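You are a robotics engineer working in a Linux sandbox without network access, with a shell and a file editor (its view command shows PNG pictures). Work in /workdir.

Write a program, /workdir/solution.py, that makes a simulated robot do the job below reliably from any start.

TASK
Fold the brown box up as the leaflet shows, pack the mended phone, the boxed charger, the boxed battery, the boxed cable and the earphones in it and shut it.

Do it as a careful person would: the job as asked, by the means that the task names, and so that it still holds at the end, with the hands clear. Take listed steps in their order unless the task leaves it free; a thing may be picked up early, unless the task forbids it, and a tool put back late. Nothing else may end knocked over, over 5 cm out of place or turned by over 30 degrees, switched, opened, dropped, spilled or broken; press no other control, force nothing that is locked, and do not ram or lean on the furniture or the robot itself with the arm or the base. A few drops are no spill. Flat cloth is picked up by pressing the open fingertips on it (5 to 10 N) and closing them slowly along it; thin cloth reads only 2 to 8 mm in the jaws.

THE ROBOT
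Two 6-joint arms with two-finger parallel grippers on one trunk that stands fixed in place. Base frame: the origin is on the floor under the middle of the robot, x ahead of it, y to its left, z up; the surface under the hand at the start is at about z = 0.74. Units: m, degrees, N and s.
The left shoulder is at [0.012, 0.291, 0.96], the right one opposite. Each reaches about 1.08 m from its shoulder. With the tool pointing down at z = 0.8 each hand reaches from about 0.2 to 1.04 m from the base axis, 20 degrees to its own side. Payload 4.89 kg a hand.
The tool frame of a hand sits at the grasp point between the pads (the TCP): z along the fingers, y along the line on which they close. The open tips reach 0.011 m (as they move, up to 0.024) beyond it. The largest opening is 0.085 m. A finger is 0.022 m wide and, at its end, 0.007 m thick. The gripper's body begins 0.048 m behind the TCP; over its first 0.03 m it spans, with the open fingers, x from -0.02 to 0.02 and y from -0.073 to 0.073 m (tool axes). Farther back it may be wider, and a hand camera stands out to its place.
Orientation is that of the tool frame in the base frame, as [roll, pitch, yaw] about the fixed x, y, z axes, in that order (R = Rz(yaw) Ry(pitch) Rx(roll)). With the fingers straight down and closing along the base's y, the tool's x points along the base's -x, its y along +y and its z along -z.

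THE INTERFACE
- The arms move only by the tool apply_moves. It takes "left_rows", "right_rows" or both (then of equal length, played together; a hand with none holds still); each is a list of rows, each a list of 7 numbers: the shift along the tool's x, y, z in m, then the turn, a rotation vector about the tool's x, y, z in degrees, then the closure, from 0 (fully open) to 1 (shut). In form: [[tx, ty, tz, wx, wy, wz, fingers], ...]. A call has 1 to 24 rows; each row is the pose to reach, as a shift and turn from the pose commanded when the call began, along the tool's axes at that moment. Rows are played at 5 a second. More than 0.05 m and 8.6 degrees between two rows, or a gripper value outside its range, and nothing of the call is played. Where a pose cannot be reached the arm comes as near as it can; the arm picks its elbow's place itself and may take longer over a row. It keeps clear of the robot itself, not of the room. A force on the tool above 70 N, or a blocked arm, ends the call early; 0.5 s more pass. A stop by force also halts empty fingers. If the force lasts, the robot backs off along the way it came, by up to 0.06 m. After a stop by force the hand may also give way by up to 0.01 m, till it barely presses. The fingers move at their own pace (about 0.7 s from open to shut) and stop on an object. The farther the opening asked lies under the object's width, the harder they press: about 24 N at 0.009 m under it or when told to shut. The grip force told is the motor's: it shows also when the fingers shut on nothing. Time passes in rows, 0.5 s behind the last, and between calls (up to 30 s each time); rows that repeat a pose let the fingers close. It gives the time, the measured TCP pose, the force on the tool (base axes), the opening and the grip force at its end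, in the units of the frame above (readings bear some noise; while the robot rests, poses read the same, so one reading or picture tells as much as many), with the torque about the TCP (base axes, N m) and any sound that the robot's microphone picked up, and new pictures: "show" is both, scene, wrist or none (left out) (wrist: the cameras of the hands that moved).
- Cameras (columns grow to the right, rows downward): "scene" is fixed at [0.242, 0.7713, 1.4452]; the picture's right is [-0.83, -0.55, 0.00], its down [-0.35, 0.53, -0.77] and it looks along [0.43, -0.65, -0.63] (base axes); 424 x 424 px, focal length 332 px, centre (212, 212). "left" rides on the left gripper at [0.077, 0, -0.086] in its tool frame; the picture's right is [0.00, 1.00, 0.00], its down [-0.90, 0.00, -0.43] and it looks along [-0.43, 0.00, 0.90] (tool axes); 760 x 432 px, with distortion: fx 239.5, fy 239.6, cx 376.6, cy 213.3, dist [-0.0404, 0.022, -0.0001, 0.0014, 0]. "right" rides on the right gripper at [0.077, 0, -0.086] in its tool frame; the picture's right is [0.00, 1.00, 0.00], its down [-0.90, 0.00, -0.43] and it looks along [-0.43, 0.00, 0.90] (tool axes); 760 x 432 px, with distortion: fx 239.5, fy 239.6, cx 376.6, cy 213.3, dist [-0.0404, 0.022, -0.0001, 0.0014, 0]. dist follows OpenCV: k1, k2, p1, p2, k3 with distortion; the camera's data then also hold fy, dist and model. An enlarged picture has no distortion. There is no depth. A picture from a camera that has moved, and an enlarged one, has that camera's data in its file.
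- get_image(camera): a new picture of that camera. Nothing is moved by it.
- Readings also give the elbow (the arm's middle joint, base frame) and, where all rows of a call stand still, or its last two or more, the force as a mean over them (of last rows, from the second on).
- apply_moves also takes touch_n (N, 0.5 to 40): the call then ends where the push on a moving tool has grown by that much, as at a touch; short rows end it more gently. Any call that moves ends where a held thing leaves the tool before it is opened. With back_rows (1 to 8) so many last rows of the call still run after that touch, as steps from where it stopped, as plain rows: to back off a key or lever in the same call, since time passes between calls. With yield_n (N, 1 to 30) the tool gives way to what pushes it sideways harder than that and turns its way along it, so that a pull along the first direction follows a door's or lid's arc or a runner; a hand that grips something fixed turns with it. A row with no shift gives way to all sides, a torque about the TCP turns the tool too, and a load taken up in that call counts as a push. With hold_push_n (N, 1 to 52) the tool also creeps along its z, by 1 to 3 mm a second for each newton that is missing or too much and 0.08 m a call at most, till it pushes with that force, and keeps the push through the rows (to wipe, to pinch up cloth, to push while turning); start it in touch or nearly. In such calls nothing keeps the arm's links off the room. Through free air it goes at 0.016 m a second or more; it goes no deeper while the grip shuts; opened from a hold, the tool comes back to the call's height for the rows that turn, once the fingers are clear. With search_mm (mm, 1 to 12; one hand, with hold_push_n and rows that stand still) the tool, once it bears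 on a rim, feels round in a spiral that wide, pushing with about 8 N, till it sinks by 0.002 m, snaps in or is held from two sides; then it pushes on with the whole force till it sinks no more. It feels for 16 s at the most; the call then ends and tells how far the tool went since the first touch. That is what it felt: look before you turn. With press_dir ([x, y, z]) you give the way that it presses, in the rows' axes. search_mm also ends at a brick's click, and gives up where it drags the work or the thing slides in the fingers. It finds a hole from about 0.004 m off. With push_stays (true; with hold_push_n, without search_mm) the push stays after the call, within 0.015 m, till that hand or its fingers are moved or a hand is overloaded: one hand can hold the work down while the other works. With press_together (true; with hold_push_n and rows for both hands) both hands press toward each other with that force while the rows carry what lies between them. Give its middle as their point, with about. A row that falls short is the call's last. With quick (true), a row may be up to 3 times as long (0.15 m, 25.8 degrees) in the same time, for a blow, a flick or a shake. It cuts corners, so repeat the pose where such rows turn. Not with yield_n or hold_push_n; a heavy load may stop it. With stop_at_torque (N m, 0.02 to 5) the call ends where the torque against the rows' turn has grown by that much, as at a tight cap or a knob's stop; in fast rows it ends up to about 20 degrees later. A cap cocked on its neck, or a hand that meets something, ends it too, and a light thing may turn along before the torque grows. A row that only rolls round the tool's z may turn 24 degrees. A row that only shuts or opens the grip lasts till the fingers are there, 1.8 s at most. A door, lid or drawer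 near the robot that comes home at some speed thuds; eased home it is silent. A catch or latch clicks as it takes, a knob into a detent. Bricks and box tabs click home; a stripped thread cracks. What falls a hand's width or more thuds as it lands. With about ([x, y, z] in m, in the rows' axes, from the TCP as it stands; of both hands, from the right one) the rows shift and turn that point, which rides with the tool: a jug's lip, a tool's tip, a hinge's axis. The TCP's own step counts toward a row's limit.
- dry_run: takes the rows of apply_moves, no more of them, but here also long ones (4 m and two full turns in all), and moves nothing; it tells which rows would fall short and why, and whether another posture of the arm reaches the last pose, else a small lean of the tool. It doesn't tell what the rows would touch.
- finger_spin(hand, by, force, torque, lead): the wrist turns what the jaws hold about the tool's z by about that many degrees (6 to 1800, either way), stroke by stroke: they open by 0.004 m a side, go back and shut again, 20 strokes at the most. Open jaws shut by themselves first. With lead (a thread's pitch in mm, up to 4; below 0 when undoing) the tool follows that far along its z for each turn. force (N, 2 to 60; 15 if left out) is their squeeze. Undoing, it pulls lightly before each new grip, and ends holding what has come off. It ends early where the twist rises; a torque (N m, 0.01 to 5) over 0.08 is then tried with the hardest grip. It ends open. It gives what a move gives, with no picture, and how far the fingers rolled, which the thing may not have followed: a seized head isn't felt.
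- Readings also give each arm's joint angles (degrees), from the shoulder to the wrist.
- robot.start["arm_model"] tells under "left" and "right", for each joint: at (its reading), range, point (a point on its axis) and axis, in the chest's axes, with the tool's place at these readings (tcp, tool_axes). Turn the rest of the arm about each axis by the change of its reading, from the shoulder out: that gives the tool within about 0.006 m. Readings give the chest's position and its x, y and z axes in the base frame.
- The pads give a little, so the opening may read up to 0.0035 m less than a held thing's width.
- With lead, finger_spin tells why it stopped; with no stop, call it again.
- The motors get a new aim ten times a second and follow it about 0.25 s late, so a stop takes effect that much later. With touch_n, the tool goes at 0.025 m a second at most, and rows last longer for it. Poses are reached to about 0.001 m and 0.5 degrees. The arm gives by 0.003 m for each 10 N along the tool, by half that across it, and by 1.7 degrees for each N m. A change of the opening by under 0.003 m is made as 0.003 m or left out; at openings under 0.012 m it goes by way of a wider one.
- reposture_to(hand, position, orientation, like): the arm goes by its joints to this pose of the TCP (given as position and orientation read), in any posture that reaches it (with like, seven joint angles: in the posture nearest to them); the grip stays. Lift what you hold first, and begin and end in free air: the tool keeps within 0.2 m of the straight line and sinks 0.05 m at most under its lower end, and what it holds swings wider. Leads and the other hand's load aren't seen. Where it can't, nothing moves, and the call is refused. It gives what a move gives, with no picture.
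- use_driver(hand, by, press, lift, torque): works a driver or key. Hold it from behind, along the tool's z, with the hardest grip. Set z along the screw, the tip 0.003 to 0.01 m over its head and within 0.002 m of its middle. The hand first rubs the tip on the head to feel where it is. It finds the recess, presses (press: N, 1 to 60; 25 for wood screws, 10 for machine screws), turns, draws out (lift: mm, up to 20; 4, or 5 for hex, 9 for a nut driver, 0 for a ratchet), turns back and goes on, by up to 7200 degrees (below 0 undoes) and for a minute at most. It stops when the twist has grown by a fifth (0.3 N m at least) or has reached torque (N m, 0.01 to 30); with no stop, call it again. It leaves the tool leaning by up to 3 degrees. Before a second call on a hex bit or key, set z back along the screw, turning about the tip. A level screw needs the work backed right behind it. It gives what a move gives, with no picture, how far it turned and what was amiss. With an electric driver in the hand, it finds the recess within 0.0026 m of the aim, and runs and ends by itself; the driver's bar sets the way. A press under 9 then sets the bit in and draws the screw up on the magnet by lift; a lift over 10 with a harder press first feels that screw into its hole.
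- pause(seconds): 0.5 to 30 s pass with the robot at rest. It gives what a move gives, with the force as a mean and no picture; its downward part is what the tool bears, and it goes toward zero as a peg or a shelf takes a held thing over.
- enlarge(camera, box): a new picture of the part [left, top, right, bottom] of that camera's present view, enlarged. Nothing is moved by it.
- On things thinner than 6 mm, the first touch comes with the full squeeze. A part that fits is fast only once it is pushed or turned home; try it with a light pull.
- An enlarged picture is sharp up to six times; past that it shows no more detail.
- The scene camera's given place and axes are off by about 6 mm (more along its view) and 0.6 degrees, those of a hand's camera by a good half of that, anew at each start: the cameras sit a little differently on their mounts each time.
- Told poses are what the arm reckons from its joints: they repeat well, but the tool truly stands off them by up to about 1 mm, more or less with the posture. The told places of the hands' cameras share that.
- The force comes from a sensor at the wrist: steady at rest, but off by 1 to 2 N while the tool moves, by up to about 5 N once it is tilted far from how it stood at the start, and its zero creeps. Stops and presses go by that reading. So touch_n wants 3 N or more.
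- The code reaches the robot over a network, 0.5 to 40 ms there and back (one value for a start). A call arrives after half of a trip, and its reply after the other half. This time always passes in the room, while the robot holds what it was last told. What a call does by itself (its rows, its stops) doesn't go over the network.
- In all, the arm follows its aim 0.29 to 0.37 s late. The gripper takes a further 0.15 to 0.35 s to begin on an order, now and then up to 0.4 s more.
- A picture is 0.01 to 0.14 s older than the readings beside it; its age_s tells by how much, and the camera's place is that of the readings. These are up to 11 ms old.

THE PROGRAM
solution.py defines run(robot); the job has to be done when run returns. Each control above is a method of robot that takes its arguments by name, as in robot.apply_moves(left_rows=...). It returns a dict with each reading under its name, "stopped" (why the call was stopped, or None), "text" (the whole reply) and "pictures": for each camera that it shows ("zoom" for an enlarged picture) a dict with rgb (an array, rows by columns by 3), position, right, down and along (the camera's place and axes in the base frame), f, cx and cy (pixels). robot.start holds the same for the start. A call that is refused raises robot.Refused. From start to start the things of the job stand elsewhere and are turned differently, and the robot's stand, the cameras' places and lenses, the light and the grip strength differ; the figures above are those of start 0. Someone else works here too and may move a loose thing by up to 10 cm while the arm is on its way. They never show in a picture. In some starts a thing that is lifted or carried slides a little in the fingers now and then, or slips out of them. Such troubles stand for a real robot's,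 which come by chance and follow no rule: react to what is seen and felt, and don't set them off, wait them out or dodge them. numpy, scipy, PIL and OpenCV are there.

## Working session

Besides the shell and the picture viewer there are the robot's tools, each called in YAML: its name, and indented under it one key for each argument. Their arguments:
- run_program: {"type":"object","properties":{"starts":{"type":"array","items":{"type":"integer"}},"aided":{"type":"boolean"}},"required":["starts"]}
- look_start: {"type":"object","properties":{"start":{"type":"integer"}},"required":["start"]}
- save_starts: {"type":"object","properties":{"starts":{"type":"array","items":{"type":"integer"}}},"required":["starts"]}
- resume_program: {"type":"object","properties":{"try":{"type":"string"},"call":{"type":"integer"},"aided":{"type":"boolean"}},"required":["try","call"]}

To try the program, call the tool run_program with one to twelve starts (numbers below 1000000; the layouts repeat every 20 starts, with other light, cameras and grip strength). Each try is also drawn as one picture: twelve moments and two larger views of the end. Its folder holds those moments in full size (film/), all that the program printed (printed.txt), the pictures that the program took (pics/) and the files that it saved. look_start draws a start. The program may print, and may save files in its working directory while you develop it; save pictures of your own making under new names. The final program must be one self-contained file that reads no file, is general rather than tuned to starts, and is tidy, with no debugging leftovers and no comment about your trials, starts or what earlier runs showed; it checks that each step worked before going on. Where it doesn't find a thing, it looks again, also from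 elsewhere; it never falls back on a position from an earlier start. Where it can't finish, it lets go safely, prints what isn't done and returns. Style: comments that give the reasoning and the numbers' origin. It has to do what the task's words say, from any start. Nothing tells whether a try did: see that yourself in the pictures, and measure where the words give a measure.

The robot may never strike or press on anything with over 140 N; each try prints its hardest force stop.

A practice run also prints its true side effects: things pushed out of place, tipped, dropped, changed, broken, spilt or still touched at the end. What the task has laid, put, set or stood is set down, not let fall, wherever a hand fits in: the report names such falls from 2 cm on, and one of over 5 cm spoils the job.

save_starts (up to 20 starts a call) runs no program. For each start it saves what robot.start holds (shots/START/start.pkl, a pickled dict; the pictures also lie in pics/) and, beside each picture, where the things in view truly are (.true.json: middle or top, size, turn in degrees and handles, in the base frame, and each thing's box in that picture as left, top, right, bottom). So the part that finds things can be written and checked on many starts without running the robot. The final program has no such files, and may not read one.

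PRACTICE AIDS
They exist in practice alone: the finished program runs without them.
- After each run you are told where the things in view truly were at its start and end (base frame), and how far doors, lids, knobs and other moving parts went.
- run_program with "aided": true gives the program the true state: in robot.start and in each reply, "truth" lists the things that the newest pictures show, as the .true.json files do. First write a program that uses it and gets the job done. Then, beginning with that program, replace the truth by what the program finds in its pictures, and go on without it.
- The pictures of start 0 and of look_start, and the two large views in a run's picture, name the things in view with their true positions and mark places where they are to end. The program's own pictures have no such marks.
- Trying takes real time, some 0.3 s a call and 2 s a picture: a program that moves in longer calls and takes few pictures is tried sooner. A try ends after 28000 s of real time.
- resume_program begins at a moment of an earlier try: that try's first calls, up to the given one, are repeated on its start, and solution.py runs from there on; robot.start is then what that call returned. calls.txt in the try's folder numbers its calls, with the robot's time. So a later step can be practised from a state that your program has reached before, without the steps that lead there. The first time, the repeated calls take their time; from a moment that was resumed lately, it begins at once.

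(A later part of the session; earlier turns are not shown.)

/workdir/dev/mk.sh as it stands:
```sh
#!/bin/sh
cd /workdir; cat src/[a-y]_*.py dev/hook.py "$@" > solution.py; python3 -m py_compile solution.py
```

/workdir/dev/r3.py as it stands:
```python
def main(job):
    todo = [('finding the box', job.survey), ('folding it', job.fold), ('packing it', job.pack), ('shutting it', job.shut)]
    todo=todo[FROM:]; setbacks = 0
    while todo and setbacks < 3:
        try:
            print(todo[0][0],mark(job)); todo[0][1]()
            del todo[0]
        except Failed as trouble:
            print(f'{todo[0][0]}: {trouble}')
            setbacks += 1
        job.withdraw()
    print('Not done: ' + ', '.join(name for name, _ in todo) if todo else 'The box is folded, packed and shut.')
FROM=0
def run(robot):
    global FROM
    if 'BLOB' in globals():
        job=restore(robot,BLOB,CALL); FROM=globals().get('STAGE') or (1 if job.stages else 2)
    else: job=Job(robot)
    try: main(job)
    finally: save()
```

resume_program:
  try: "067_start0"
  call: 432
  aided: true

```text
start 0: the program ran to its end; ended at 1097 s after 35 calls; force stops 0; side effects: none; picture: runs/068_start0/film.png
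truly, at the start (base frame, m): brown box middle [0.643, 0.075, 0.741], turned -108.0 degrees; mended phone middle [0.765, -0.308, 0.754], turned 103.0 degrees; brown box inside top [0.645, 0.075, 0.743], turned -108.0 degrees; boxed charger middle [0.681, -0.349, 0.758], turned 96.0 degrees; boxed battery middle [0.662, -0.245, 0.754], turned 105.0 degrees; boxed cable middle [0.593, -0.365, 0.755], turned 102.0 degrees; earphones middle [0.574, -0.262, 0.755], turned 94.0 degrees; brown box front wall middle [0.544, 0.108, 0.741], turned to -0.0 degrees (shut 90.0, open 0.0); brown box wall top middle [0.52, 0.116, 0.741], turned to -0.0 degrees (shut 90.0, open 0.0); brown box inner wall middle [0.495, 0.124, 0.741], turned to -0.0 degrees (shut 90.0, open 0.0); brown box right front ear middle [0.5, -0.019, 0.741], turned to -0.0 degrees (shut 90.0, open 0.0); brown box left front ear middle [0.584, 0.236, 0.741], turned to -0.0 degrees (shut 90.0, open 0.0); brown box right side middle [0.601, -0.052, 0.741], turned to 0.0 degrees (shut 90.0, open 0.0); brown box left side middle [0.685, 0.203, 0.741], turned to 0.0 degrees (shut 90.0, open 0.0); brown box back wall middle [0.742, 0.043, 0.741], turned to -0.0 degrees (shut 90.0, open 0.0); brown box right back ear middle [0.7, -0.084, 0.741], turned to 0.0 degrees (shut 90.0, open 0.0)
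truly, at the end (base frame, m): brown box middle [0.55, 0.05, 0.741], turned -102.0 degrees; small black mat middle [0.666, -0.295, 0.743], turned 100.0 degrees; white plug middle [0.577, 0.619, 0.751], turned -90.0 degrees; white lead middle [0.484, 0.665, 0.749]; brown box left side middle [0.573, 0.16, 0.764], turned to 89.3 degrees (shut 90.0, open 0.0); brown box left lid wing middle [0.574, 0.155, 0.767], turned to 87.5 degrees (shut 90.0, open 0.0); brown box right side middle [0.526, -0.059, 0.764], turned to 89.5 degrees (shut 90.0, open 0.0); brown box right lid wing middle [0.529, -0.055, 0.767], turned to 87.6 degrees (shut 90.0, open 0.0); mini computer middle [0.692, 0.647, 0.774], turned -90.0 degrees; white plug middle [0.577, 0.711, 0.751], turned -90.0 degrees; brown box wall top middle [0.473, 0.067, 0.787], turned to 88.4 degrees (shut 90.0, open 0.0); brown box front wall middle [0.47, 0.068, 0.764], turned to 89.3 degrees (shut 90.0, open 0.0); brown box left back ear middle [0.644, 0.118, 0.764], turned to 90.0 degrees (shut 90.0, open 0.0); brown box inner wall middle [0.477, 0.066, 0.765], turned to 90.7 degrees (shut 90.0, open 0.0); brown box lid flap middle [0.483, 0.065, 0.765], turned to 101.0 degrees (shut 90.0, open 0.0)
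truly, parts that move: brown box front wall turns from 90 (shut) to 0 (open) degrees: -0 at the start, -0 to 90.6 on the way, 89.3 at the end; brown box wall top turns from 90 (shut) to 0 (open) degrees: -0 at the start, -0 to 88.4 on the way, 88.4 at the end; brown box inner wall turns from 90 (shut) to 0 (open) degrees: -0 at the start, -0 to 90.7 on the way, 90.7 at the end; brown box right front ear turns from 90 (shut) to 0 (open) degrees: -0 at the start, -0 to 89.6 on the way, 89.6 at the end; brown box left front ear turns from 90 (shut) to 0 (open) degrees: -0 at the start, -0 to 89.6 on the way, 89.6 at the end; brown box right side turns from 90 (shut) to 0 (open) degrees: 0 at the start, 0 to 89.6 on the way, 89.5 at the end; brown box left side turns from 90 (shut) to 0 (open) degrees: 0 at the start, 0 to 89.3 on the way, 89.3 at the end; brown box back wall turns from 90 (shut) to 0 (open) degrees: -0 at the start, -0 to 90.5 on the way, 90.5 at the end
shutting it #432
1031   after l err=[0.5, -1.9],-0.1 bw=45/44 l=17/17 lbe=93/86 lw=60/59 rw=56/62
1071   after l err=[0.5, -1.7],-0.0 bw=90/90 l=64/64 f=92/101 lw=89/87 rw=88/98
1092   after l err=[0.1, -1.4],-0.1 bw=90/90 l=89/91 f=92/101 lw=90/88 rw=89/98
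The box is folded, packed and shut.
```

```bash
cd /workdir && dev/mk.sh dev/r3.py
```

```text
(no output)
```

run_program:
  starts: [1,4,10,16]
  aided: true

```text
start 1: the program ran to its end; ended at 1652 s after 646 calls; force stops 3, the hardest at 75 N; side effects: pc mat was pushed out of place; picture: runs/069_start1/film.png
truly, at the start (base frame, m): brown box middle [0.647, 0.351, 0.741], turned 31.0 degrees; mended phone middle [0.913, 0.196, 0.754], turned -158.0 degrees; brown box inside top [0.647, 0.352, 0.743], turned 31.0 degrees; boxed charger middle [0.966, 0.119, 0.758], turned -165.0 degrees; boxed battery middle [0.867, 0.085, 0.754], turned -156.0 degrees; boxed cable middle [0.995, 0.034, 0.755], turned -159.0 degrees; earphones middle [0.896, 0.0, 0.755], turned -167.0 degrees; brown box left side middle [0.532, 0.283, 0.741], turned to 0.0 degrees (shut 90.0, open 0.0); brown box left back ear middle [0.48, 0.372, 0.741], turned to 0.0 degrees (shut 90.0, open 0.0); brown box back wall middle [0.595, 0.441, 0.741], turned to -0.0 degrees (shut 90.0, open 0.0); brown box left front ear middle [0.586, 0.191, 0.741], turned to -0.0 degrees (shut 90.0, open 0.0); brown box left lid wing middle [0.436, 0.466, 0.741], turned to 0.0 degrees (shut 90.0, open 0.0); brown box front wall middle [0.7, 0.261, 0.741], turned to -0.0 degrees (shut 90.0, open 0.0); brown box lid middle [0.544, 0.526, 0.741], turned to 0.0 degrees (shut 90.0, open 0.0); brown box wall top middle [0.714, 0.239, 0.741], turned to -0.0 degrees (shut 90.0, open 0.0); brown box inner wall middle [0.726, 0.217, 0.741], turned to -0.0 degrees (shut 90.0, open 0.0)
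truly, at the end (base frame, m): brown box middle [0.722, 0.386, 0.742], turned -64.0 degrees; mended phone middle [0.887, 0.142, 0.754], turned -145.0 degrees; brown box inside top [0.724, 0.386, 0.743], turned -64.0 degrees; boxed charger middle [0.956, 0.078, 0.758], turned -152.0 degrees; boxed battery middle [0.866, 0.024, 0.754], turned -144.0 degrees; boxed cable middle [1.003, 0.002, 0.755], turned -146.0 degrees; earphones middle [0.914, -0.053, 0.755], turned -154.0 degrees; brown box wall top middle [0.611, 0.332, 0.754], turned to 121.4 degrees (shut 90.0, open 0.0); brown box inner wall middle [0.628, 0.34, 0.771], turned to 4.1 degrees (shut 90.0, open 0.0); brown box front wall middle [0.629, 0.34, 0.746], turned to 12.6 degrees (shut 90.0, open 0.0); brown box right front ear middle [0.688, 0.27, 0.77], turned to 84.5 degrees (shut 90.0, open 0.0)
truly, parts that move: brown box left side turns from 90 (shut) to 0 (open) degrees: 0 at the start, 0 to 117.4 on the way, 40.1 at the end; brown box left back ear turns from 90 (shut) to 0 (open) degrees: 0 at the start, 0 to 139.5 on the way, 81.3 at the end; brown box back wall turns from 90 (shut) to 0 (open) degrees: -0 at the start, -0.2 to 0.1 on the way, -0 at the end; brown box left front ear turns from 90 (shut) to 0 (open) degrees: -0 at the start, -0 to 144.9 on the way, 82.1 at the end; brown box left lid wing turns from 90 (shut) to 0 (open) degrees: 0 at the start, 0 to 0 on the way, 0 at the end; brown box front wall turns from 90 (shut) to 0 (open) degrees: -0 at the start, -0 to 74.7 on the way, 12.6 at the end; brown box lid turns from 90 (shut) to 0 (open) degrees: 0 at the start, -0.1 to 0.1 on the way, 0.1 at the end; brown box wall top turns from 90 (shut) to 0 (open) degrees: -0 at the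 start, -0 to 157.7 on the way, 121.4 at the end
n row 3 (left hand): the held thing left the tool; the comman
1142   after l err=[0.6, 1.5],0.3 fw=39/41 wt=64/66 iw=5/1
1142 #423 inner wall by left score 10 pin (35, -40) 38
   stop 1174.5 stopped in row 5 (left hand): the held thing left the tool; the comman
inner wall: the left hand was stopped: stopped in row 5 (left hand): the held thing left the tool; the commanded pose is now the measured one
1188   after l err=[0.1, 1.2],0.1 fw=39/41 wt=66/66 iw=3/1
1188 #441 inner wall by left score 10 pin (35, -40) 38
   stop 1232.2 stopped in row 4 (left hand): the force on the tool passed its limit a
inner wall: the left hand was stopped: stopped in row 4 (left hand): the force on the tool passed its limit at 70 N (the readings are from after the stop); the commanded pose is now the measured one
   stop 1233.7 stopped in row 2 (left hand): the held thing left the tool; the comman
1246   after l err=[0.5, 1.4],0.2 fw=40/41 wt=63/66 iw=5/1
1246 #463 inner wall by left score 4 pin (0, -40) 38
inner wall: the wall top was not under the finger
1304   after l err=[0.1, 0.3],0.7 fw=31/18 wt=57/87 iw=26/1 ls=90/54
1304 #489 inner wall by left score 4 pin (0, -40) 38
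   stop 1340.4 stopped in row 5 (left hand): the held thing left the tool; the comman
inner wall: the wall top was not under the finger
1367   after l err=[-0.1, 1.3],0.4 fw=23/13 wt=71/93 iw=20/2 ls=90/54 lfe=90/83 rs=90/84
folding it: the inner wall would not fold
folding it #520
1372 #520 inner wall by left score 4 pin (0, -40) 38
inner wall: the wall top was not under the finger
1428   after l err=[0.6, 0.9],0.5 fw=18/13 wt=77/94 iw=19/2 ls=90/54 lfe=90/83 rs=90/83
1428 #548 inner wall by left score 4 pin (0, -40) 38
inner wall: the wall top was not under the finger
1485   after l err=[-0.0, 1.6],0.3 fw=4/13 wt=95/121 iw=37/4 ls=90/40 lfe=90/82 rs=90/79
1485 #573 inner wall by left score 4 pin (0, -40) 38
inner wall: the wall top was not under the finger
1538   after l err=[0.4, 2.2],0.3 fw=5/13 wt=95/121 iw=36/4 ls=90/40 lfe=90/82 rs=90/78
1538 #597 inner wall by left score 4 pin (0, -40) 38
inner wall: the wall top was not under the finger
1593   after l err=[0.1, 2.1],0.3 fw=4/13 wt=97/121 iw=35/4 ls=90/40 lfe=90/82 rs=90/78
1593 #621 inner wall by left score 4 pin (0, -40) 38
inner wall: the wall top was not under the finger
1646   after l err=[0.1, 1.8],0.3 fw=4/13 wt=98/121 iw=34/4 ls=90/40 lfe=90/82 rs=90/77
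folding it: the inner wall would not fold
Not done: folding it, packing it, shutting it

start 4: the program crashed; ended at 1272 s after 509 calls; force stops 1, the hardest at 76 N; side effects: none; picture: runs/069_start4/film.png
truly, at the start (base frame, m): brown box middle [0.583, -0.06, 0.741], turned -109.0 degrees; mended phone middle [0.545, -0.514, 0.754], turned 12.0 degrees; brown box inside top [0.584, -0.06, 0.743], turned -109.0 degrees; boxed charger middle [0.507, -0.429, 0.758], turned 5.0 degrees; boxed battery middle [0.61, -0.413, 0.754], turned 14.0 degrees; boxed cable middle [0.493, -0.34, 0.755], turned 11.0 degrees; earphones middle [0.596, -0.324, 0.755], turned 3.0 degrees; brown box front wall middle [0.484, -0.025, 0.741], turned to -0.0 degrees (shut 90.0, open 0.0); brown box wall top middle [0.46, -0.017, 0.741], turned to -0.0 degrees (shut 90.0, open 0.0); brown box left side middle [0.627, 0.067, 0.741], turned to 0.0 degrees (shut 90.0, open 0.0); brown box left front ear middle [0.527, 0.102, 0.741], turned to -0.0 degrees (shut 90.0, open 0.0); brown box inner wall middle [0.436, -0.008, 0.741], turned to 0.0 degrees (shut 90.0, open 0.0); brown box back wall middle [0.681, -0.095, 0.741], turned to -0.0 degrees (shut 90.0, open 0.0); small black mat middle [0.56, -0.416, 0.743], turned 9.0 degrees; brown box right side middle [0.538, -0.186, 0.741], turned to 0.0 degrees (shut 90.0, open 0.0); brown box left back ear middle [0.725, 0.032, 0.741], turned to 0.0 degrees (shut 90.0, open 0.0)
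truly, at the end (base frame, m): brown box inside top [0.609, -0.066, 0.743], turned -95.0 degrees; small black mat middle [0.56, -0.416, 0.743], turned 9.0 degrees; white plug middle [0.527, 0.519, 0.751], turned -90.0 degrees; brown box right side middle [0.596, -0.177, 0.764], turned to 89.6 degrees (shut 90.0, open 0.0); brown box right lid wing middle [0.599, -0.173, 0.766], turned to 87.6 degrees (shut 90.0, open 0.0); white lead middle [0.433, 0.565, 0.749]; brown box left side middle [0.617, 0.045, 0.764], turned to 90.3 degrees (shut 90.0, open 0.0); brown box left lid wing middle [0.619, 0.041, 0.766], turned to 87.7 degrees (shut 90.0, open 0.0); mini computer middle [0.642, 0.547, 0.774], turned -90.0 degrees; brown box wall top middle [0.529, -0.059, 0.787], turned to 85.8 degrees (shut 90.0, open 0.0); brown box front wall middle [0.525, -0.058, 0.764], turned to 89.4 degrees (shut 90.0, open 0.0); brown box inner wall middle [0.533, -0.059, 0.765], turned to 93.3 degrees (shut 90.0, open 0.0)
truly, parts that move: brown box front wall turns from 90 (shut) to 0 (open) degrees: -0 at the start, -0 to 90.6 on the way, 89.4 at the end; brown box wall top turns from 90 (shut) to 0 (open) degrees: -0 at the start, -0 to 98.6 on the way, 85.8 at the end; brown box left side turns from 90 (shut) to 0 (open) degrees: 0 at the start, 0 to 159.6 on the way, 90.3 at the end; brown box left front ear turns from 90 (shut) to 0 (open) degrees: -0 at the start, -74.6 to 144.9 on the way, 89.6 at the end; brown box inner wall turns from 90 (shut) to 0 (open) degrees: 0 at the start, 0 to 108.4 on the way, 93.3 at the end; brown box back wall turns from 90 (shut) to 0 (open) degrees: -0 at the start, -0.2 to 90.6 on the way, 90.5 at the end; brown box right side turns from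 90 (shut) to 0 (open) degrees: 0 at the start, 0 to 159.9 on the way, 89.6 at the end; brown box left back ear turns from 90 (shut) to 0 (open) degrees: 0 at the start, -74.6 to 146.6 on the way, 90 at the end
60, 70) 25
flap: the flap did not come up
801   after r err=[-1.2, -0.2],0.2 f=2/-0
801 #303 flap by right score 24 pin (160, 70) 25
flap: the flap did not come up
867   after r err=[-1.7, -0.3],0.2 f=2/-0
867 #328 flap by right score 25 pin (160, 70) 25
   shift -1.9369324195980597
   held 3.4117444218463957
941   after r err=[-1.5, -0.7],0.3 f=100/100
941 #351 back wall by right score 30 pin (-35, 40) 25
1008   after r err=[-0.2, 1.0],0.3 bw=42/44 l=8/5
   TEXT left hand out of reach, approached as far as the arm can: row 4 (row 4: the arm would meet the other arm; short by 0.013 m and 0.0 degrees)
1035 relocated [-3.  1.] 9 cpu 0 err=[-1.4, 1.0],-0.0 
packing it #388
   spot pho:2/0 cha:1/1 bat:2/-2 cab:2/0 ear:2/0
1041 #390 mended phone right (1, 1, 0, 4) 20 t0 (46, 38, 90) score 30
   spot pho:1/0
   w 42.9 g 26
   spot pho:1/0
1069 #406 boxed charger right (0, 1, 0, 4) 20 t0 (-18, 0, 90) score 27
   spot cha:0/-1
   w 55.1 g 18
   spot cha:1/-1
1102 #423 boxed battery right (1, 1, 0, np.int64(6)) 20 t0 (-18, -65, 90) score 30
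   spot bat:2/1
   w 39.9 g 19
   spot bat:2/-1
1131 #439 boxed cable right (1, 1, 0, 4) 20 t0 (-18, 65, 90) score 29
   spot cab:1/0
   w 37.3 g 20
   spot cab:2/1
1160 #455 earphones right (1, 1, 0, np.int64(9)) 20 t0 (48, -44, 90) score 20
   spot ear:1/1
   w 39.3 g 19
   spot ear:2/1
   spot pho:1/0 cha:2/1 bat:1/1 cab:2/1 ear:1/1
shutting it #474
1206   after l err=[-1.8, 1.3],-0.2 bw=42/44 l=8/5 lw=59/59 rw=52/58
1246   after l err=[-1.0, 1.3],-0.1 bw=91/90 l=64/64 f=92/100 lw=97/88 rw=88/98
1268   after l err=[-1.0, 1.9],-0.4 bw=91/90 l=88/92 f=92/100 lw=90/88 rw=90/98
The box is folded, packed and shut.
Traceback (most recent call last):
  File "solution.py", line 2251, in run
    finally: save()
             ~~~~^^
  File "solution.py", line 2182, in save
    if isinstance(R,Room): pickle.dump((STATES,dict(front=R.front,wall=R.wall,mat=R.mat,free=R.free<0,tall=R.tall.data.astype('f4'),grid=R.grid.__dict__)),open('state.pkl','wb'))
                           ~~~~~~~~~~~^^^^^^^^^^^^^^^^^^^^^^^^^^^^^^^^^^^^^^^^^^^^^^^^^^^^^^^^^^^^^^^^^^^^^^^^^^^^^^^^^^^^^^^^^^^^^^^^^^^^^^^^^^^^^^^^^^^^^^^^^^^^^^^^^^^^^^^^^^^^
_pickle.PicklingError: Can't pickle <class '<run_path>.Thing'>: import of module '<run_path>' failed

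start 10: the program ran to its end; ended at 984 s after 386 calls; force stops 0; side effects: none; picture: runs/069_start10/film.png
truly, at the start (base frame, m): brown box middle [0.606, -0.025, 0.741], turned -3.0 degrees; mended phone middle [0.741, -0.54, 0.754], turned 42.0 degrees; brown box inside top [0.606, -0.023, 0.743], turned -3.0 degrees; boxed charger middle [0.664, -0.486, 0.758], turned 35.0 degrees; boxed battery middle [0.746, -0.419, 0.754], turned 44.0 degrees; boxed cable middle [0.607, -0.416, 0.755], turned 41.0 degrees; earphones middle [0.689, -0.35, 0.755], turned 33.0 degrees; brown box front wall middle [0.602, -0.129, 0.741], turned to -0.0 degrees (shut 90.0, open 0.0); brown box left side middle [0.472, -0.019, 0.741], turned to 0.0 degrees (shut 90.0, open 0.0); brown box wall top middle [0.601, -0.155, 0.741], turned to -0.0 degrees (shut 90.0, open 0.0); brown box left front ear middle [0.468, -0.125, 0.741], turned to -0.0 degrees (shut 90.0, open 0.0); brown box inner wall middle [0.599, -0.18, 0.741], turned to -0.0 degrees (shut 90.0, open 0.0); brown box back wall middle [0.611, 0.08, 0.741], turned to -0.0 degrees (shut 90.0, open 0.0); brown box left back ear middle [0.477, 0.085, 0.741], turned to 0.0 degrees (shut 90.0, open 0.0); brown box right side middle [0.74, -0.031, 0.741], turned to 0.0 degrees (shut 90.0, open 0.0); brown box right front ear middle [0.735, -0.137, 0.741], turned to -0.0 degrees (shut 90.0, open 0.0)
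truly, at the end (base frame, m): brown box middle [0.611, -0.023, 0.741], turned 9.0 degrees; mended phone middle [0.741, -0.54, 0.754], turned 42.0 degrees; brown box inside top [0.61, -0.021, 0.743], turned 9.0 degrees; boxed charger middle [0.664, -0.486, 0.758], turned 35.0 degrees; boxed battery middle [0.746, -0.419, 0.754], turned 44.0 degrees; boxed cable middle [0.607, -0.416, 0.755], turned 41.0 degrees; earphones middle [0.689, -0.35, 0.755], turned 33.0 degrees; brown box lid flap middle [0.567, 0.25, 0.759], turned to 101.1 degrees (shut 90.0, open 0.0); white plug middle [0.577, 0.569, 0.751], turned -90.0 degrees; white lead middle [0.483, 0.615, 0.749]; brown box left front ear middle [0.541, -0.113, 0.764], turned to 89.6 degrees (shut 90.0, open 0.0); brown box left lid wing middle [0.464, 0.163, 0.756], turned to 58.0 degrees (shut 90.0, open 0.0); brown box wall top middle [0.623, -0.1, 0.787], turned to 89.5 degrees (shut 90.0, open 0.0); white plug middle [0.577, 0.661, 0.751], turned -90.0 degrees; mini computer middle [0.692, 0.597, 0.774], turned -90.0 degrees; small black mat middle [0.704, -0.447, 0.743], turned 39.0 degrees
truly, parts that move: brown box front wall turns from 90 (shut) to 0 (open) degrees: -0 at the start, -0 to 90.8 on the way, 89.3 at the end; brown box left side turns from 90 (shut) to 0 (open) degrees: 0 at the start, 0 to 159.5 on the way, 90.3 at the end; brown box wall top turns from 90 (shut) to 0 (open) degrees: -0 at the start, -0 to 96.2 on the way, 89.5 at the end; brown box left front ear turns from 90 (shut) to 0 (open) degrees: -0 at the start, -74.1 to 142.7 on the way, 89.6 at the end; brown box inner wall turns from 90 (shut) to 0 (open) degrees: -0 at the start, -0 to 107.2 on the way, 89.6 at the end;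 brown box back wall turns from 90 (shut) to 0 (open) degrees: -0 at the start, -0.1 to 0.1 on the way, 0 at the end; brown box left back ear turns from 90 (shut) to 0 (open) degrees: 0 at the start, -74.1 to 145.1 on the way, 85 at the end; brown box right side turns from 90 (shut) to 0 (open) degrees: 0 at the start, 0 to 158.6 on the way, 89.5 at the end
,0.5 iw=111/90 bw=2/0 l=-4/-0
740 #287 back wall by right score 28 pin (-35, -70) 25
   TEXT right hand out of reach, approached as far as the arm can: row 8 (row 8: the arm would meet the other arm; short by 0.017 m and 5.0 degrees)
back wall: the right hand was stopped: the arm fell short of its pose
773   after r err=[1.6, 0.1],0.5 iw=111/90 bw=2/0 l=-4/-0
773 #301 back wall by right score 28 pin (-35, -70) 25
   TEXT right hand out of reach, approached as far as the arm can: row 8 (row 8: the arm would meet the other arm; short by 0.016 m and 4.0 degrees)
back wall: the right hand was stopped: the arm fell short of its pose
808   after r err=[1.9, 0.2],0.4 iw=111/90 bw=2/0 l=-4/-0
folding it: the back wall would not fold
folding it #316
812 #316 back wall by right score 28 pin (-35, -70) 25
   TEXT right hand out of reach, approached as far as the arm can: row 8 (row 8: the arm would meet the other arm; short by 0.018 m and 5.0 degrees)
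back wall: the right hand was stopped: the arm fell short of its pose
842   after r err=[1.8, 0.2],0.4 iw=111/90 bw=2/0 l=-4/-0
842 #329 back wall by right score 28 pin (-35, -70) 25
   TEXT right hand out of reach, approached as far as the arm can: row 8 (row 8: the arm would meet the other arm; short by 0.016 m and 4.0 degrees)
back wall: the right hand was stopped: the arm fell short of its pose
877   after r err=[2.0, -0.1],0.4 iw=111/90 bw=2/0 l=-4/-0
877 #343 back wall by right score 28 pin (-35, -70) 25
   TEXT right hand out of reach, approached as far as the arm can: row 8 (row 8: the arm would meet the other arm; short by 0.017 m and 5.0 degrees)
back wall: the right hand was stopped: the arm fell short of its pose
911   after r err=[1.8, -0.3],0.4 iw=111/90 bw=2/0 l=-4/-0
911 #357 back wall by right score 28 pin (-35, -70) 25
   TEXT right hand out of reach, approached as far as the arm can: row 8 (row 8: the arm would meet the other arm; short by 0.016 m and 4.0 degrees)
back wall: the right hand was stopped: the arm fell short of its pose
946   after r err=[2.3, 0.0],0.6 iw=111/90 bw=2/0 l=-4/-0
946 #371 back wall by right score 28 pin (-35, -70) 25
   TEXT right hand out of reach, approached as far as the arm can: row 8 (row 8: the arm would meet the other arm; short by 0.017 m and 5.0 degrees)
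back wall: the right hand was stopped: the arm fell short of its pose
980   after r err=[2.3, 0.3],0.4 iw=111/90 bw=2/0 l=-4/-0
folding it: the back wall would not fold
Not done: folding it, packing it, shutting it

start 16: the program crashed; ended at 1044 s after 416 calls; force stops 0; side effects: none; picture: runs/069_start16/film.png
truly, at the start (base frame, m): brown box middle [0.69, 0.054, 0.741], turned -96.0 degrees; mended phone middle [0.748, -0.405, 0.754], turned 4.0 degrees; brown box inside top [0.692, 0.054, 0.743], turned -96.0 degrees; boxed charger middle [0.722, -0.315, 0.758], turned -3.0 degrees; boxed battery middle [0.827, -0.314, 0.754], turned 6.0 degrees; boxed cable middle [0.721, -0.225, 0.755], turned 3.0 degrees; earphones middle [0.826, -0.224, 0.755], turned -5.0 degrees; brown box inner wall middle [0.536, 0.07, 0.741], turned to 0.0 degrees (shut 90.0, open 0.0); brown box wall top middle [0.561, 0.068, 0.741], turned to -0.0 degrees (shut 90.0, open 0.0); brown box front wall middle [0.587, 0.065, 0.741], turned to -0.0 degrees (shut 90.0, open 0.0); brown box left front ear middle [0.599, 0.198, 0.741], turned to -0.0 degrees (shut 90.0, open 0.0); brown box left side middle [0.705, 0.187, 0.741], turned to 0.0 degrees (shut 90.0, open 0.0); brown box right front ear middle [0.57, -0.068, 0.741], turned to -0.0 degrees (shut 90.0, open 0.0); brown box right side middle [0.676, -0.08, 0.741], turned to 0.0 degrees (shut 90.0, open 0.0); brown box back wall middle [0.794, 0.043, 0.741], turned to -0.0 degrees (shut 90.0, open 0.0); small black mat middle [0.777, -0.31, 0.743], turned 1.0 degrees
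truly, at the end (base frame, m): white lead middle [0.583, 0.665, 0.749]; white plug middle [0.677, 0.619, 0.751], turned -90.0 degrees; brown box left side middle [0.608, 0.211, 0.764], turned to 89.6 degrees (shut 90.0, open 0.0); brown box left lid wing middle [0.61, 0.207, 0.768], turned to 87.6 degrees (shut 90.0, open 0.0); brown box right side middle [0.62, -0.012, 0.764], turned to 89.9 degrees (shut 90.0, open 0.0); white plug middle [0.677, 0.711, 0.751], turned -90.0 degrees; yellow lead middle [0.583, 0.805, 0.749]
truly, parts that move: brown box inner wall turns from 90 (shut) to 0 (open) degrees: 0 at the start, 0 to 109.1 on the way, 88.8 at the end; brown box wall top turns from 90 (shut) to 0 (open) degrees: -0 at the start, -0 to 98.4 on the way, 90.3 at the end; brown box front wall turns from 90 (shut) to 0 (open) degrees: -0 at the start, -0 to 90.7 on the way, 89.3 at the end; brown box left front ear turns from 90 (shut) to 0 (open) degrees: -0 at the start, -74.5 to 149.4 on the way, 89.6 at the end; brown box left side turns from 90 (shut) to 0 (open) degrees: 0 at the start, 0 to 159.6 on the way, 89.6 at the end; brown box right front ear turns from 90 (shut) to 0 (open) degrees: -0 at the start, -74.5 to 147 on the way, 89.6 at the end; brown box right side turns from 90 (shut) to 0 (open) degrees: 0 at the start, 0 to 159.6 on the way, 89.9 at the end; brown box back wall turns from 90 (shut) to 0 (open) degrees: -0 at the start, -0.3 to 90.5 on the way, 90.4 at the end
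ng by right score 5 pin (160, 70) 25
   shift -1.892731630728124
   held 6.08687111741328
583   after r err=[1.4, -0.5],-0.1 wt=106/90 rw=56/59
620 relocated [-80.  60.] 10 cpu 5 err=[1.6, -0.5],0.2 wt=106/90
620 #229 flap by left score 10 pin (160, -70) 25
   shift -4.012205621092545
   held 4.1
691   after l err=[2.1, -0.8],0.1 wt=106/90 f=103/102
691 #252 back wall by right score 30 pin (-35, 40) 25
755   after r err=[1.7, 0.2],-0.3 wt=106/90 bw=36/38 l=16/0
packing it #279
   spot pho:1/0 cha:1/0 bat:1/-1 cab:2/-2 ear:1/-1
769 #281 mended phone right (1, 1, 0, 4) 20 t5 (46, 38, 90) score 23
   spot pho:1/0
   w 44.0 g 34
   spot pho:1/-1
797 #297 boxed charger right (1, 1, 0, 4) 20 t0 (-18, 65, 90) score 31
   spot cha:1/-1
   w 41.2 g 16
   spot cha:0/-1
828 #313 boxed battery right (1, 1, 0, 4) 20 t0 (-18, -65, 90) score 31
   spot bat:2/-1
   w 40.0 g 20
   spot bat:1/-1
857 #329 boxed cable right (1, 1, 0, 4) 20 t0 (-18, 0, 90) score 31
   spot cab:2/0
   w 37.2 g 15
   spot cab:1/-1
887 #345 earphones right (1, 1, 0, np.int64(9)) 20 t0 (48, -44, 90) score 18
   spot ear:2/1
   w 39.2 g 15
   spot ear:1/0
   spot pho:3/0 cha:2/0 bat:3/-1 cab:2/0 ear:3/0
shutting it #365
935   after l err=[2.8, -0.3],-0.1 wt=106/90 bw=37/38 l=15/13 lw=57/58 rw=61/59
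975   after l err=[3.8, -0.2],0.4 wt=106/90 bw=91/88 l=62/64 f=92/102 lw=88/87 rw=88/96
1000   after l err=[3.4, -0.4],0.3 wt=106/90 bw=92/90 l=87/91 f=92/102 lw=90/88 rw=89/96
1019   after l err=[3.7, -0.2],0.3 wt=106/90 bw=92/90 l=87/91 f=92/102 lw=90/88 rw=89/96
1040   after l err=[3.2, -0.2],0.2 wt=106/90 bw=91/90 l=87/91 f=92/102 lw=90/88 rw=89/96
The box is folded, packed and shut.
Traceback (most recent call last):
  File "solution.py", line 2251, in run
    finally: save()
             ~~~~^^
  File "solution.py", line 2182, in save
    if isinstance(R,Room): pickle.dump((STATES,dict(front=R.front,wall=R.wall,mat=R.mat,free=R.free<0,tall=R.tall.data.astype('f4'),grid=R.grid.__dict__)),open('state.pkl','wb'))
                           ~~~~~~~~~~~^^^^^^^^^^^^^^^^^^^^^^^^^^^^^^^^^^^^^^^^^^^^^^^^^^^^^^^^^^^^^^^^^^^^^^^^^^^^^^^^^^^^^^^^^^^^^^^^^^^^^^^^^^^^^^^^^^^^^^^^^^^^^^^^^^^^^^^^^^^^
_pickle.PicklingError: Can't pickle <class '<run_path>.Thing'>: import of module '<run_path>' failed
```

```bash
cd /workdir && head -c 5200 runs/069_start1/printed.txt | cut -c1-170; echo; echo ======; head -c 3300 runs/069_start10/printed.txt | cut -c1-170
```

```text
finding the box #0
63 survey front [0.71 0.71] 0.536 wall -0.837 tall 1627 err=[1.6, -1.7],-0.2 
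folding it #32
63 #32 right side by left score 30 pin (-35, 70) 25
   shift -1.225387738267785
   held 12.946814279968644
117   after l err=[2.4, -0.6],0.2 rs=88/87 rfe=-36/-36 rbe=-38/-36
148 relocated [ 0. 18.] 0 cpu 3 err=[2.7, -0.4],0.2 
148 #64 left side by left score 25 pin (-35, 70) 25
   shift -4.814310417564233
   held 0.7549834435270749
left side: the left side slipped off the finger
214   after l err=[2.5, -0.1],0.2 ls=-0/0 lfe=1/0 lbe=-0/0
214 #89 left side by left score 25 pin (-35, 70) 25
   shift -5.992054658481444
   held 0.37416573867739406
left side: the left side slipped off the finger
283   after l err=[2.5, -0.1],0.2 ls=-0/0 lfe=0/0 lbe=-0/0
283 #114 left side by left score 25 pin (-35, 70) 25
   shift -8.122833337030276
   held 0.5
left side: the left side slipped off the finger
350   after l err=[2.8, 0.5],0.3 ls=-1/0 lfe=1/0 lbe=-0/0
350 #139 left side by left score 25 pin (-35, 70) 25
   shift -4.656986310491595
   held 0.22360679774997896
left side: the left side slipped off the finger
419   after l err=[2.7, 0.4],0.3 ls=-1/0 lfe=1/0 lbe=-0/0
folding it: the left side would not fold
folding it #165
426 #165 left side by left score 25 pin (-35, 70) 25
   shift -5.5954032488131995
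   held 0.31622776601683794
left side: the left side slipped off the finger
488   after l err=[2.6, 0.4],0.3 ls=-0/0 lfe=0/0 lbe=-0/0
488 #189 left side by left score 25 pin (-35, 70) 25
   shift -5.129956941160785
   held 0.4690415759823429
left side: the left side slipped off the finger
557   after l err=[2.3, 0.4],0.2 ls=-1/0 lfe=1/0 lbe=-0/0
557 #214 left side by left score 25 pin (-35, 70) 25
   shift -4.908396543657307
   held 0.42426406871192845
left side: the left side slipped off the finger
627   after l err=[2.7, 0.6],0.5 ls=2/2 lfe=1/0 lbe=0/0
627 #240 left side by left score 25 pin (-35, 70) 25
   shift -6.438015399666564
   held 36.27712778046244
691   after l err=[2.3, 0.1],0.4 ls=59/60 lfe=-1/0 lbe=0/0
691 #262 left side by left score 32 pin (-35, 70) 25
   held 36.06147528873438
719   after l err=[2.2, 0.9],0.4 ls=116/114 lfe=93/0 lbe=3/0
719 #272 left ears by left score 27 pin (-35, -40) 38
   stop 773.8 stopped in row 6 (left hand): the force on the tool passed its limit a
left ears: the left hand was stopped: stopped in row 6 (left hand): the force on the tool passed its limit at 70 N (the readings are from after the stop); the commanded p
788   after l err=[2.1, 0.4],0.3 ls=62/62 lfe=-1/0 lbe=83/82
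788 #299 left ears by left score 27 pin (-35, -40) 38
848   after l err=[2.3, 0.4],0.3 ls=67/67 lfe=86/85 lbe=83/82
885 relocated [-23.  -1.] -29 cpu 1 err=[1.1, 1.1],0.5 
885 #332 right ears by left score 17 pin (0, 40) 38
961   after l err=[1.1, 1.6],0.4 rs=89/88 rfe=85/84 rbe=85/83
998 relocated [18. 21.] -20 cpu 3 err=[1.4, 1.6],0.2 
998 #370 front wall by left score 16 pin (0, -40) 25
   shift -4.6000839929892745
   held 52.63791409241062
1076   after l err=[0.4, 1.8],0.3 fw=40/41 wt=41/39 iw=3/4
1076 #397 front wall by left score 25 pin (0, -40) 25
   held 53.781595364957326
1107   after l err=[0.8, 2.2],0.1 fw=41/41 wt=38/41 iw=7/3
1107 #407 inner wall by left score 16 pin (0, -40) 25
   stop 1126.1 stopped in row 5 (left hand): the held thing left the tool; the comman
   stop 1128.3 stopped in row 9 (left hand): the force on the tool passed its limit a
inner wall: the left hand was stopped: stopped in row 9 (left hand): the force on the tool passed its limit at 75 N (the readings are from after the stop); the commanded 
   stop 1129.9 stopped in row 3 (left hand): the held thing left the tool; the comman
1142   after l err=[0.6, 1.5],0.3 fw=39/41 wt=64/66 iw=5/1
1142 #423 inner wall by left score 10 pin (35, -40) 38
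   stop 1174.5 stopped in row 5 (left hand): the held thing left the tool; the comman
inner wall: the left hand was stopped: stopped in row 5 (left hand): the held thing left the tool; the commanded pose is now the measured one
1188   after l err=[0.1, 1.2],0.1 fw=39/41 wt=66/66 iw=3/1
1188 #441 inner wall by left score 10 pin (35, -40) 38
   stop 1232.2 stopped in row 4 (left hand): the force on the tool passed its limit a
inner wall: the left hand was stopped: stopped in row 4 (left hand): the force on the tool passed its limit at 70 N (the readings are from after the stop); the commanded 
   stop 1233.7 stopped in row 2 (left hand): the held thing left the tool; the comman
1246   after l err=[0.5, 1.4],0.2 fw=40/41 wt=63/66 iw=5/1
1246 #463 inner wall by left score 4 pin (0, -40) 38
inner wall: the wall top was not under the finger
1304   after l err=[0.1, 0.3],0.7 fw=31/18 wt=57/87 iw=26/1 ls=90/54
1304 #489 inner wall by left score 4 pin (0, -40) 38
   stop 1340.4 stopped in row 5 (left hand): the held thing left the tool; the comman
inner wall: the wall top was not under the finger
1367   after l err=[-0.1, 1.3],0.4 fw=23/13 wt=71/93 iw=20/2 ls=90/54 lfe=90/83 rs=90/84
folding it: the inner wall would not fold
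folding it #520
1372 #520 inner wall by left score 4 pin (0, -40) 38
inner wal

======
finding the box #0
59 survey front [1.   0.01] 0.384 wall -0.646 tall 2913 err=[1.9, 0.7],0.8 
folding it #31
59 #31 right side by left score 30 pin (-35, 70) 25
   shift -0.46874972720907976
   held 10.981347822558032
114   after l err=[-1.2, 1.3],0.4 rs=88/87 rfe=-34/-35 rbe=-37/-35
114 #52 left side by left score 28 pin (35, -40) 25
   shift -6.0707482426451485
   held 15.106621064950296
178   after l err=[-1.1, 0.6],0.1 ls=87/88 lfe=-37/0 lbe=-39/-37
178 #76 left ears by left score 36 pin (35, -40) 25
236   after l err=[-0.8, 1.1],0.4 ls=89/88 lfe=81/84 lbe=84/85
236 #94 right ears by left score 10 pin (-35, 40) 25
314   after l err=[-0.9, 1.4],0.4 rs=89/87 rfe=82/84 rbe=91/87
314 #121 front wall by right score 25 pin (35, -40) 25
   shift -1.3988336447899719
   held 5.315072906367325
381   after r err=[1.8, 1.6],0.5 fw=45/51 wt=46/40 iw=5/3
381 #145 inner wall by right score 34 pin (35, -40) 25
   stop 397.8 stopped in row 5 (right hand): the held thing left the tool; the comma
   heard 406.1 click, click
   stop 411.0 stopped in row 4 (right hand): the held thing left the tool; the comma
   TEXT right hand out of reach, approached as far as the arm can: row 11 (row 11: the arm would meet the other arm; short by 0.005 m and 2.0 degrees)
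432   after r err=[3.3, 0.6],0.3 fw=88/89 wt=89/90 iw=111/90 lfe=90/84
432 #171 left wing by left score 30 pin (160, -70) 25
left wing: there is no free way for the left hand
folding it: the right hand was stopped: the arm fell short of its pose
folding it #175
447 #175 left wing by left score 30 pin (160, -70) 25
   shift -4.185574370668869
   held 5.190375708944392
501   after l err=[-1.4, 0.9],-0.1 iw=111/90 lfe=90/84 lw=57/58
501 #196 flap by left score 34 pin (160, -70) 25
   shift -2.2772322864363255
   held 4.2296571965113205
544   after l err=[-1.9, 1.0],0.3 iw=111/90 f=103/101 lfe=90/84
576 relocated [-22.   1.] 10 cpu 4 err=[-1.4, 2.0],0.0 iw=111/90 lfe=90/84
576 #222 right wing by left score 16 pin (160, 70) 25
   shift 1.423365477236836
   held 4.710626285325551
634   after l err=[-1.7, 1.0],-0.0 iw=111/90 rw=57/59
634 #244 back wall by right score 28 pin (-35, -70) 25
   TEXT right hand out of reach, approached as far as the arm can: row 8 (row 8: the arm would meet the other arm; short by 0.014 m and 4.0 degrees)
back wall: the right hand was stopped: the arm fell short of its pose
672   after r err=[2.2, -0.1],0.4 iw=111/90 bw=2/0 l=-4/-0
672 #259 back wall by right score 28 pin (-35, -70) 25
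   TEXT right hand out of reach, approached as far as the arm can: row 8 (row 8: the arm would meet the other arm; short by 0.017 m and 5.0 degrees)
back wall: the right hand was stopped: the arm fell short of its pose
706   after r err=[1.8, -0.1],0.4 iw=111/90 bw=2/0 l=-3/-0
706 #273 back wall by right score 28 pin (-35, -70) 25
   TEXT right hand out of reach, approached as far as the arm can: row 8 (row 8: the arm would meet the other arm; short by 0.017 m and 5.0 degrees)
back wall: the right hand was stopped: the arm fell short of its pose
740   after r err=[1.8, -0.2],0.5 iw=111/90 bw=2/0 l=-4/-0
740 #287 back wall by right score 28 pin (-35, -70) 25
   TEXT right hand out of reach, approached as far as the arm can: row 8 (row 8: the arm would meet the other arm; short by 0.017 m and 5.0 degre
```

```bash
cd /workdir && head -c 2900 runs/069_start4/printed.txt | cut -c1-170; echo; echo ======; head -c 1900 runs/069_start16/printed.txt | cut -c1-170
```

```text
finding the box #0
59 survey front [1. 0.] 0.336 wall -0.680 tall 1560 err=[-0.5, 0.5],0.3 
folding it #31
59 #31 left side by left score 30 pin (-35, -70) 25
   shift -3.08825927989979
   held 14.120906486483081
111   after l err=[-0.7, 1.0],-0.6 ls=89/88 lfe=-37/-38 lbe=-40/-38
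111 #52 right side by right score 27 pin (35, 40) 25
   shift -2.514092180555203
   held 16.208022704821214
169   after r err=[0.0, 0.2],0.1 rs=89/88 rfe=-38/-38 rbe=-38/-38
169 #75 left ears by left score 30 pin (-35, -70) 25
   TEXT left hand out of reach, approached as far as the arm can: row 14 (row 14: the arm would meet the other arm; short by 0.013 m and 4.0 degrees)
   TEXT left hand out of reach, approached as far as the arm can: row 1 (row 1: the arm would meet the other arm; short by 0.019 m and 6.0 degrees)
260   after l err=[-0.6, 1.5],-0.2 ls=89/89 lfe=84/85 lbe=86/86
260 #104 right ears by right score 22 pin (0, 40) 25
337   after r err=[-0.2, 0.6],0.2 rs=89/89 rfe=89/86 rbe=85/84
337 #130 front wall by right score 36 pin (0, 40) 25
   shift -5.890631640510995
   stop 370.7 stopped in row 12 (right hand): the force on the tool passed its limit
front wall: the right hand was stopped: stopped in row 12 (right hand): the force on the tool passed its limit at 76 N (the readings are from after the stop); the command
383   after r err=[-0.3, 1.1],0.3 fw=45/45 wt=7/16 iw=14/4
383 #148 inner wall by left score 30 pin (35, -40) 25
   stop 417.4 stopped in row 1 (left hand): the held thing left the tool; the comman
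   heard 429.4 click, click
447   after l err=[-1.3, 0.8],-0.1 fw=89/89 wt=88/86 iw=90/93
447 #176 right wing by right score 29 pin (160, 70) 25
   shift -0.5053304695860926
   held 5.883026432033091
516   after r err=[-1.2, -0.5],0.4 rw=56/58
550 relocated [-40.   3.] 10 cpu 1 err=[-1.9, 1.8],-0.3 
550 #211 left wing by left score 20 pin (160, -70) 25
   shift -2.67015680307719
   held 5.470831746635972
610   after l err=[-1.8, 1.4],0.1 lw=58/59
610 #233 flap by right score 9 pin (160, 70) 25
flap: the flap did not come up
678   after r err=[-1.6, -0.5],0.2 f=2/-0
678 #257 flap by right score 15 pin (160, 70) 25
flap: the flap did not come up
739   after r err=[-1.9, -0.4],0.2 f=2/-0
739 #280 flap by right score 21 pin (160, 70) 25
flap: the flap did not come up
801   after r err=[-1.2, -0.2],0.2 f=2/-0
801 #303 flap by right score 24 pin (160, 70) 25
flap: the flap did not come up
867   after r err=[-1.7, -0.3],0.2 f=2/-0
867 #328 flap by right score 25 pin (160, 70) 25
   shift -1.9369324195980597
   held 3.4117444218463957
941   after r err=[-1.5, -0.7],0.3 f=100/100
941 #351 back wall by right score 30 pin (-35, 40) 25
1008   after r err=[-0.2, 1.0],0.3 bw=42/44 l=8/5
   TEXT left hand out of reach, approached as far as the arm can: row 4 (row 4: the arm would meet the other arm; short by 0.013 m and 0.0 degrees)
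1035 rel

======
finding the box #0
58 survey front [1. 0.] 0.488 wall -0.589 tall 2378 err=[1.6, -0.4],-0.4 
folding it #31
58 #31 left side by left score 30 pin (35, -70) 25
   shift -3.286662705583774
   held 14.996999699939986
115   after l err=[2.5, 0.9],0.1 ls=88/88 lfe=-37/-0 lbe=-40/-38
115 #52 right side by right score 27 pin (35, 40) 25
   shift -3.7136942313522976
   held 13.516656391282572
181   after r err=[1.5, -1.4],-0.4 rs=88/88 rfe=-39/-38 rbe=-36/-38
181 #75 right ears by right score 36 pin (35, 40) 25
242   after r err=[1.3, -1.3],-0.3 rs=90/89 rfe=84/86 rbe=86/85
242 #94 left ears by left score 30 pin (-35, -70) 25
338   after l err=[2.3, -0.1],0.2 ls=88/88 lfe=89/88 lbe=87/-38
338 #122 front wall by right score 28 pin (35, 40) 25
   shift -5.266349535212377
   held 4.234383071948026
407   after r err=[1.5, -1.7],-0.2 fw=48/51 wt=44/42 iw=5/4
407 #147 inner wall by right score 36 pin (35, 40) 25
   stop 425.0 stopped in row 5 (right hand): the held thing left the tool; the comma
   heard 430.4 click, click
452   after r err=[2.5, -1.2],-0.4 fw=87/89 wt=106/90 iw=91/89
452 #170 left wing by left score 19 pin (160, -70) 25
   shift -0.4842985424022811
   held 5.6824290580701495
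518   after l err=[2.0, -0.3],0.2 wt=106/90 lw=54/58
518 #194 right wing by right score 5 pin (160, 70) 25
   shift -1.892731630728124
   held 6.08687111741328
583   after r err=[1.4, -0.5],-0.1 wt=106/90 rw=56/59
620 relocated [-80.  60.] 10 cpu 5 err=[1.6, -0.5],0.2 wt=106/90
620 #229 flap by left score 10 pin (160, -70) 25
   shift -4.012205621092545
   held 4.1
691   after l err=[2.1, -0.8],0.1 wt=106/90 f=103/102
691 #252 back wall by right score 30 pin (-35, 40) 25
755   after r err=[1.7, 0.2],-0.3 wt=106/90 bw=36/38 l=16/0
packing it #279
   spot pho:1/0 cha:1/0 bat:1/-1 cab:2/-2 ear:1/-1
769 #281 mended phone right (1, 1, 0, 4) 20 t5 (46, 38, 90) score 23
   spot pho:1/0
   w 44.0 g 34
```

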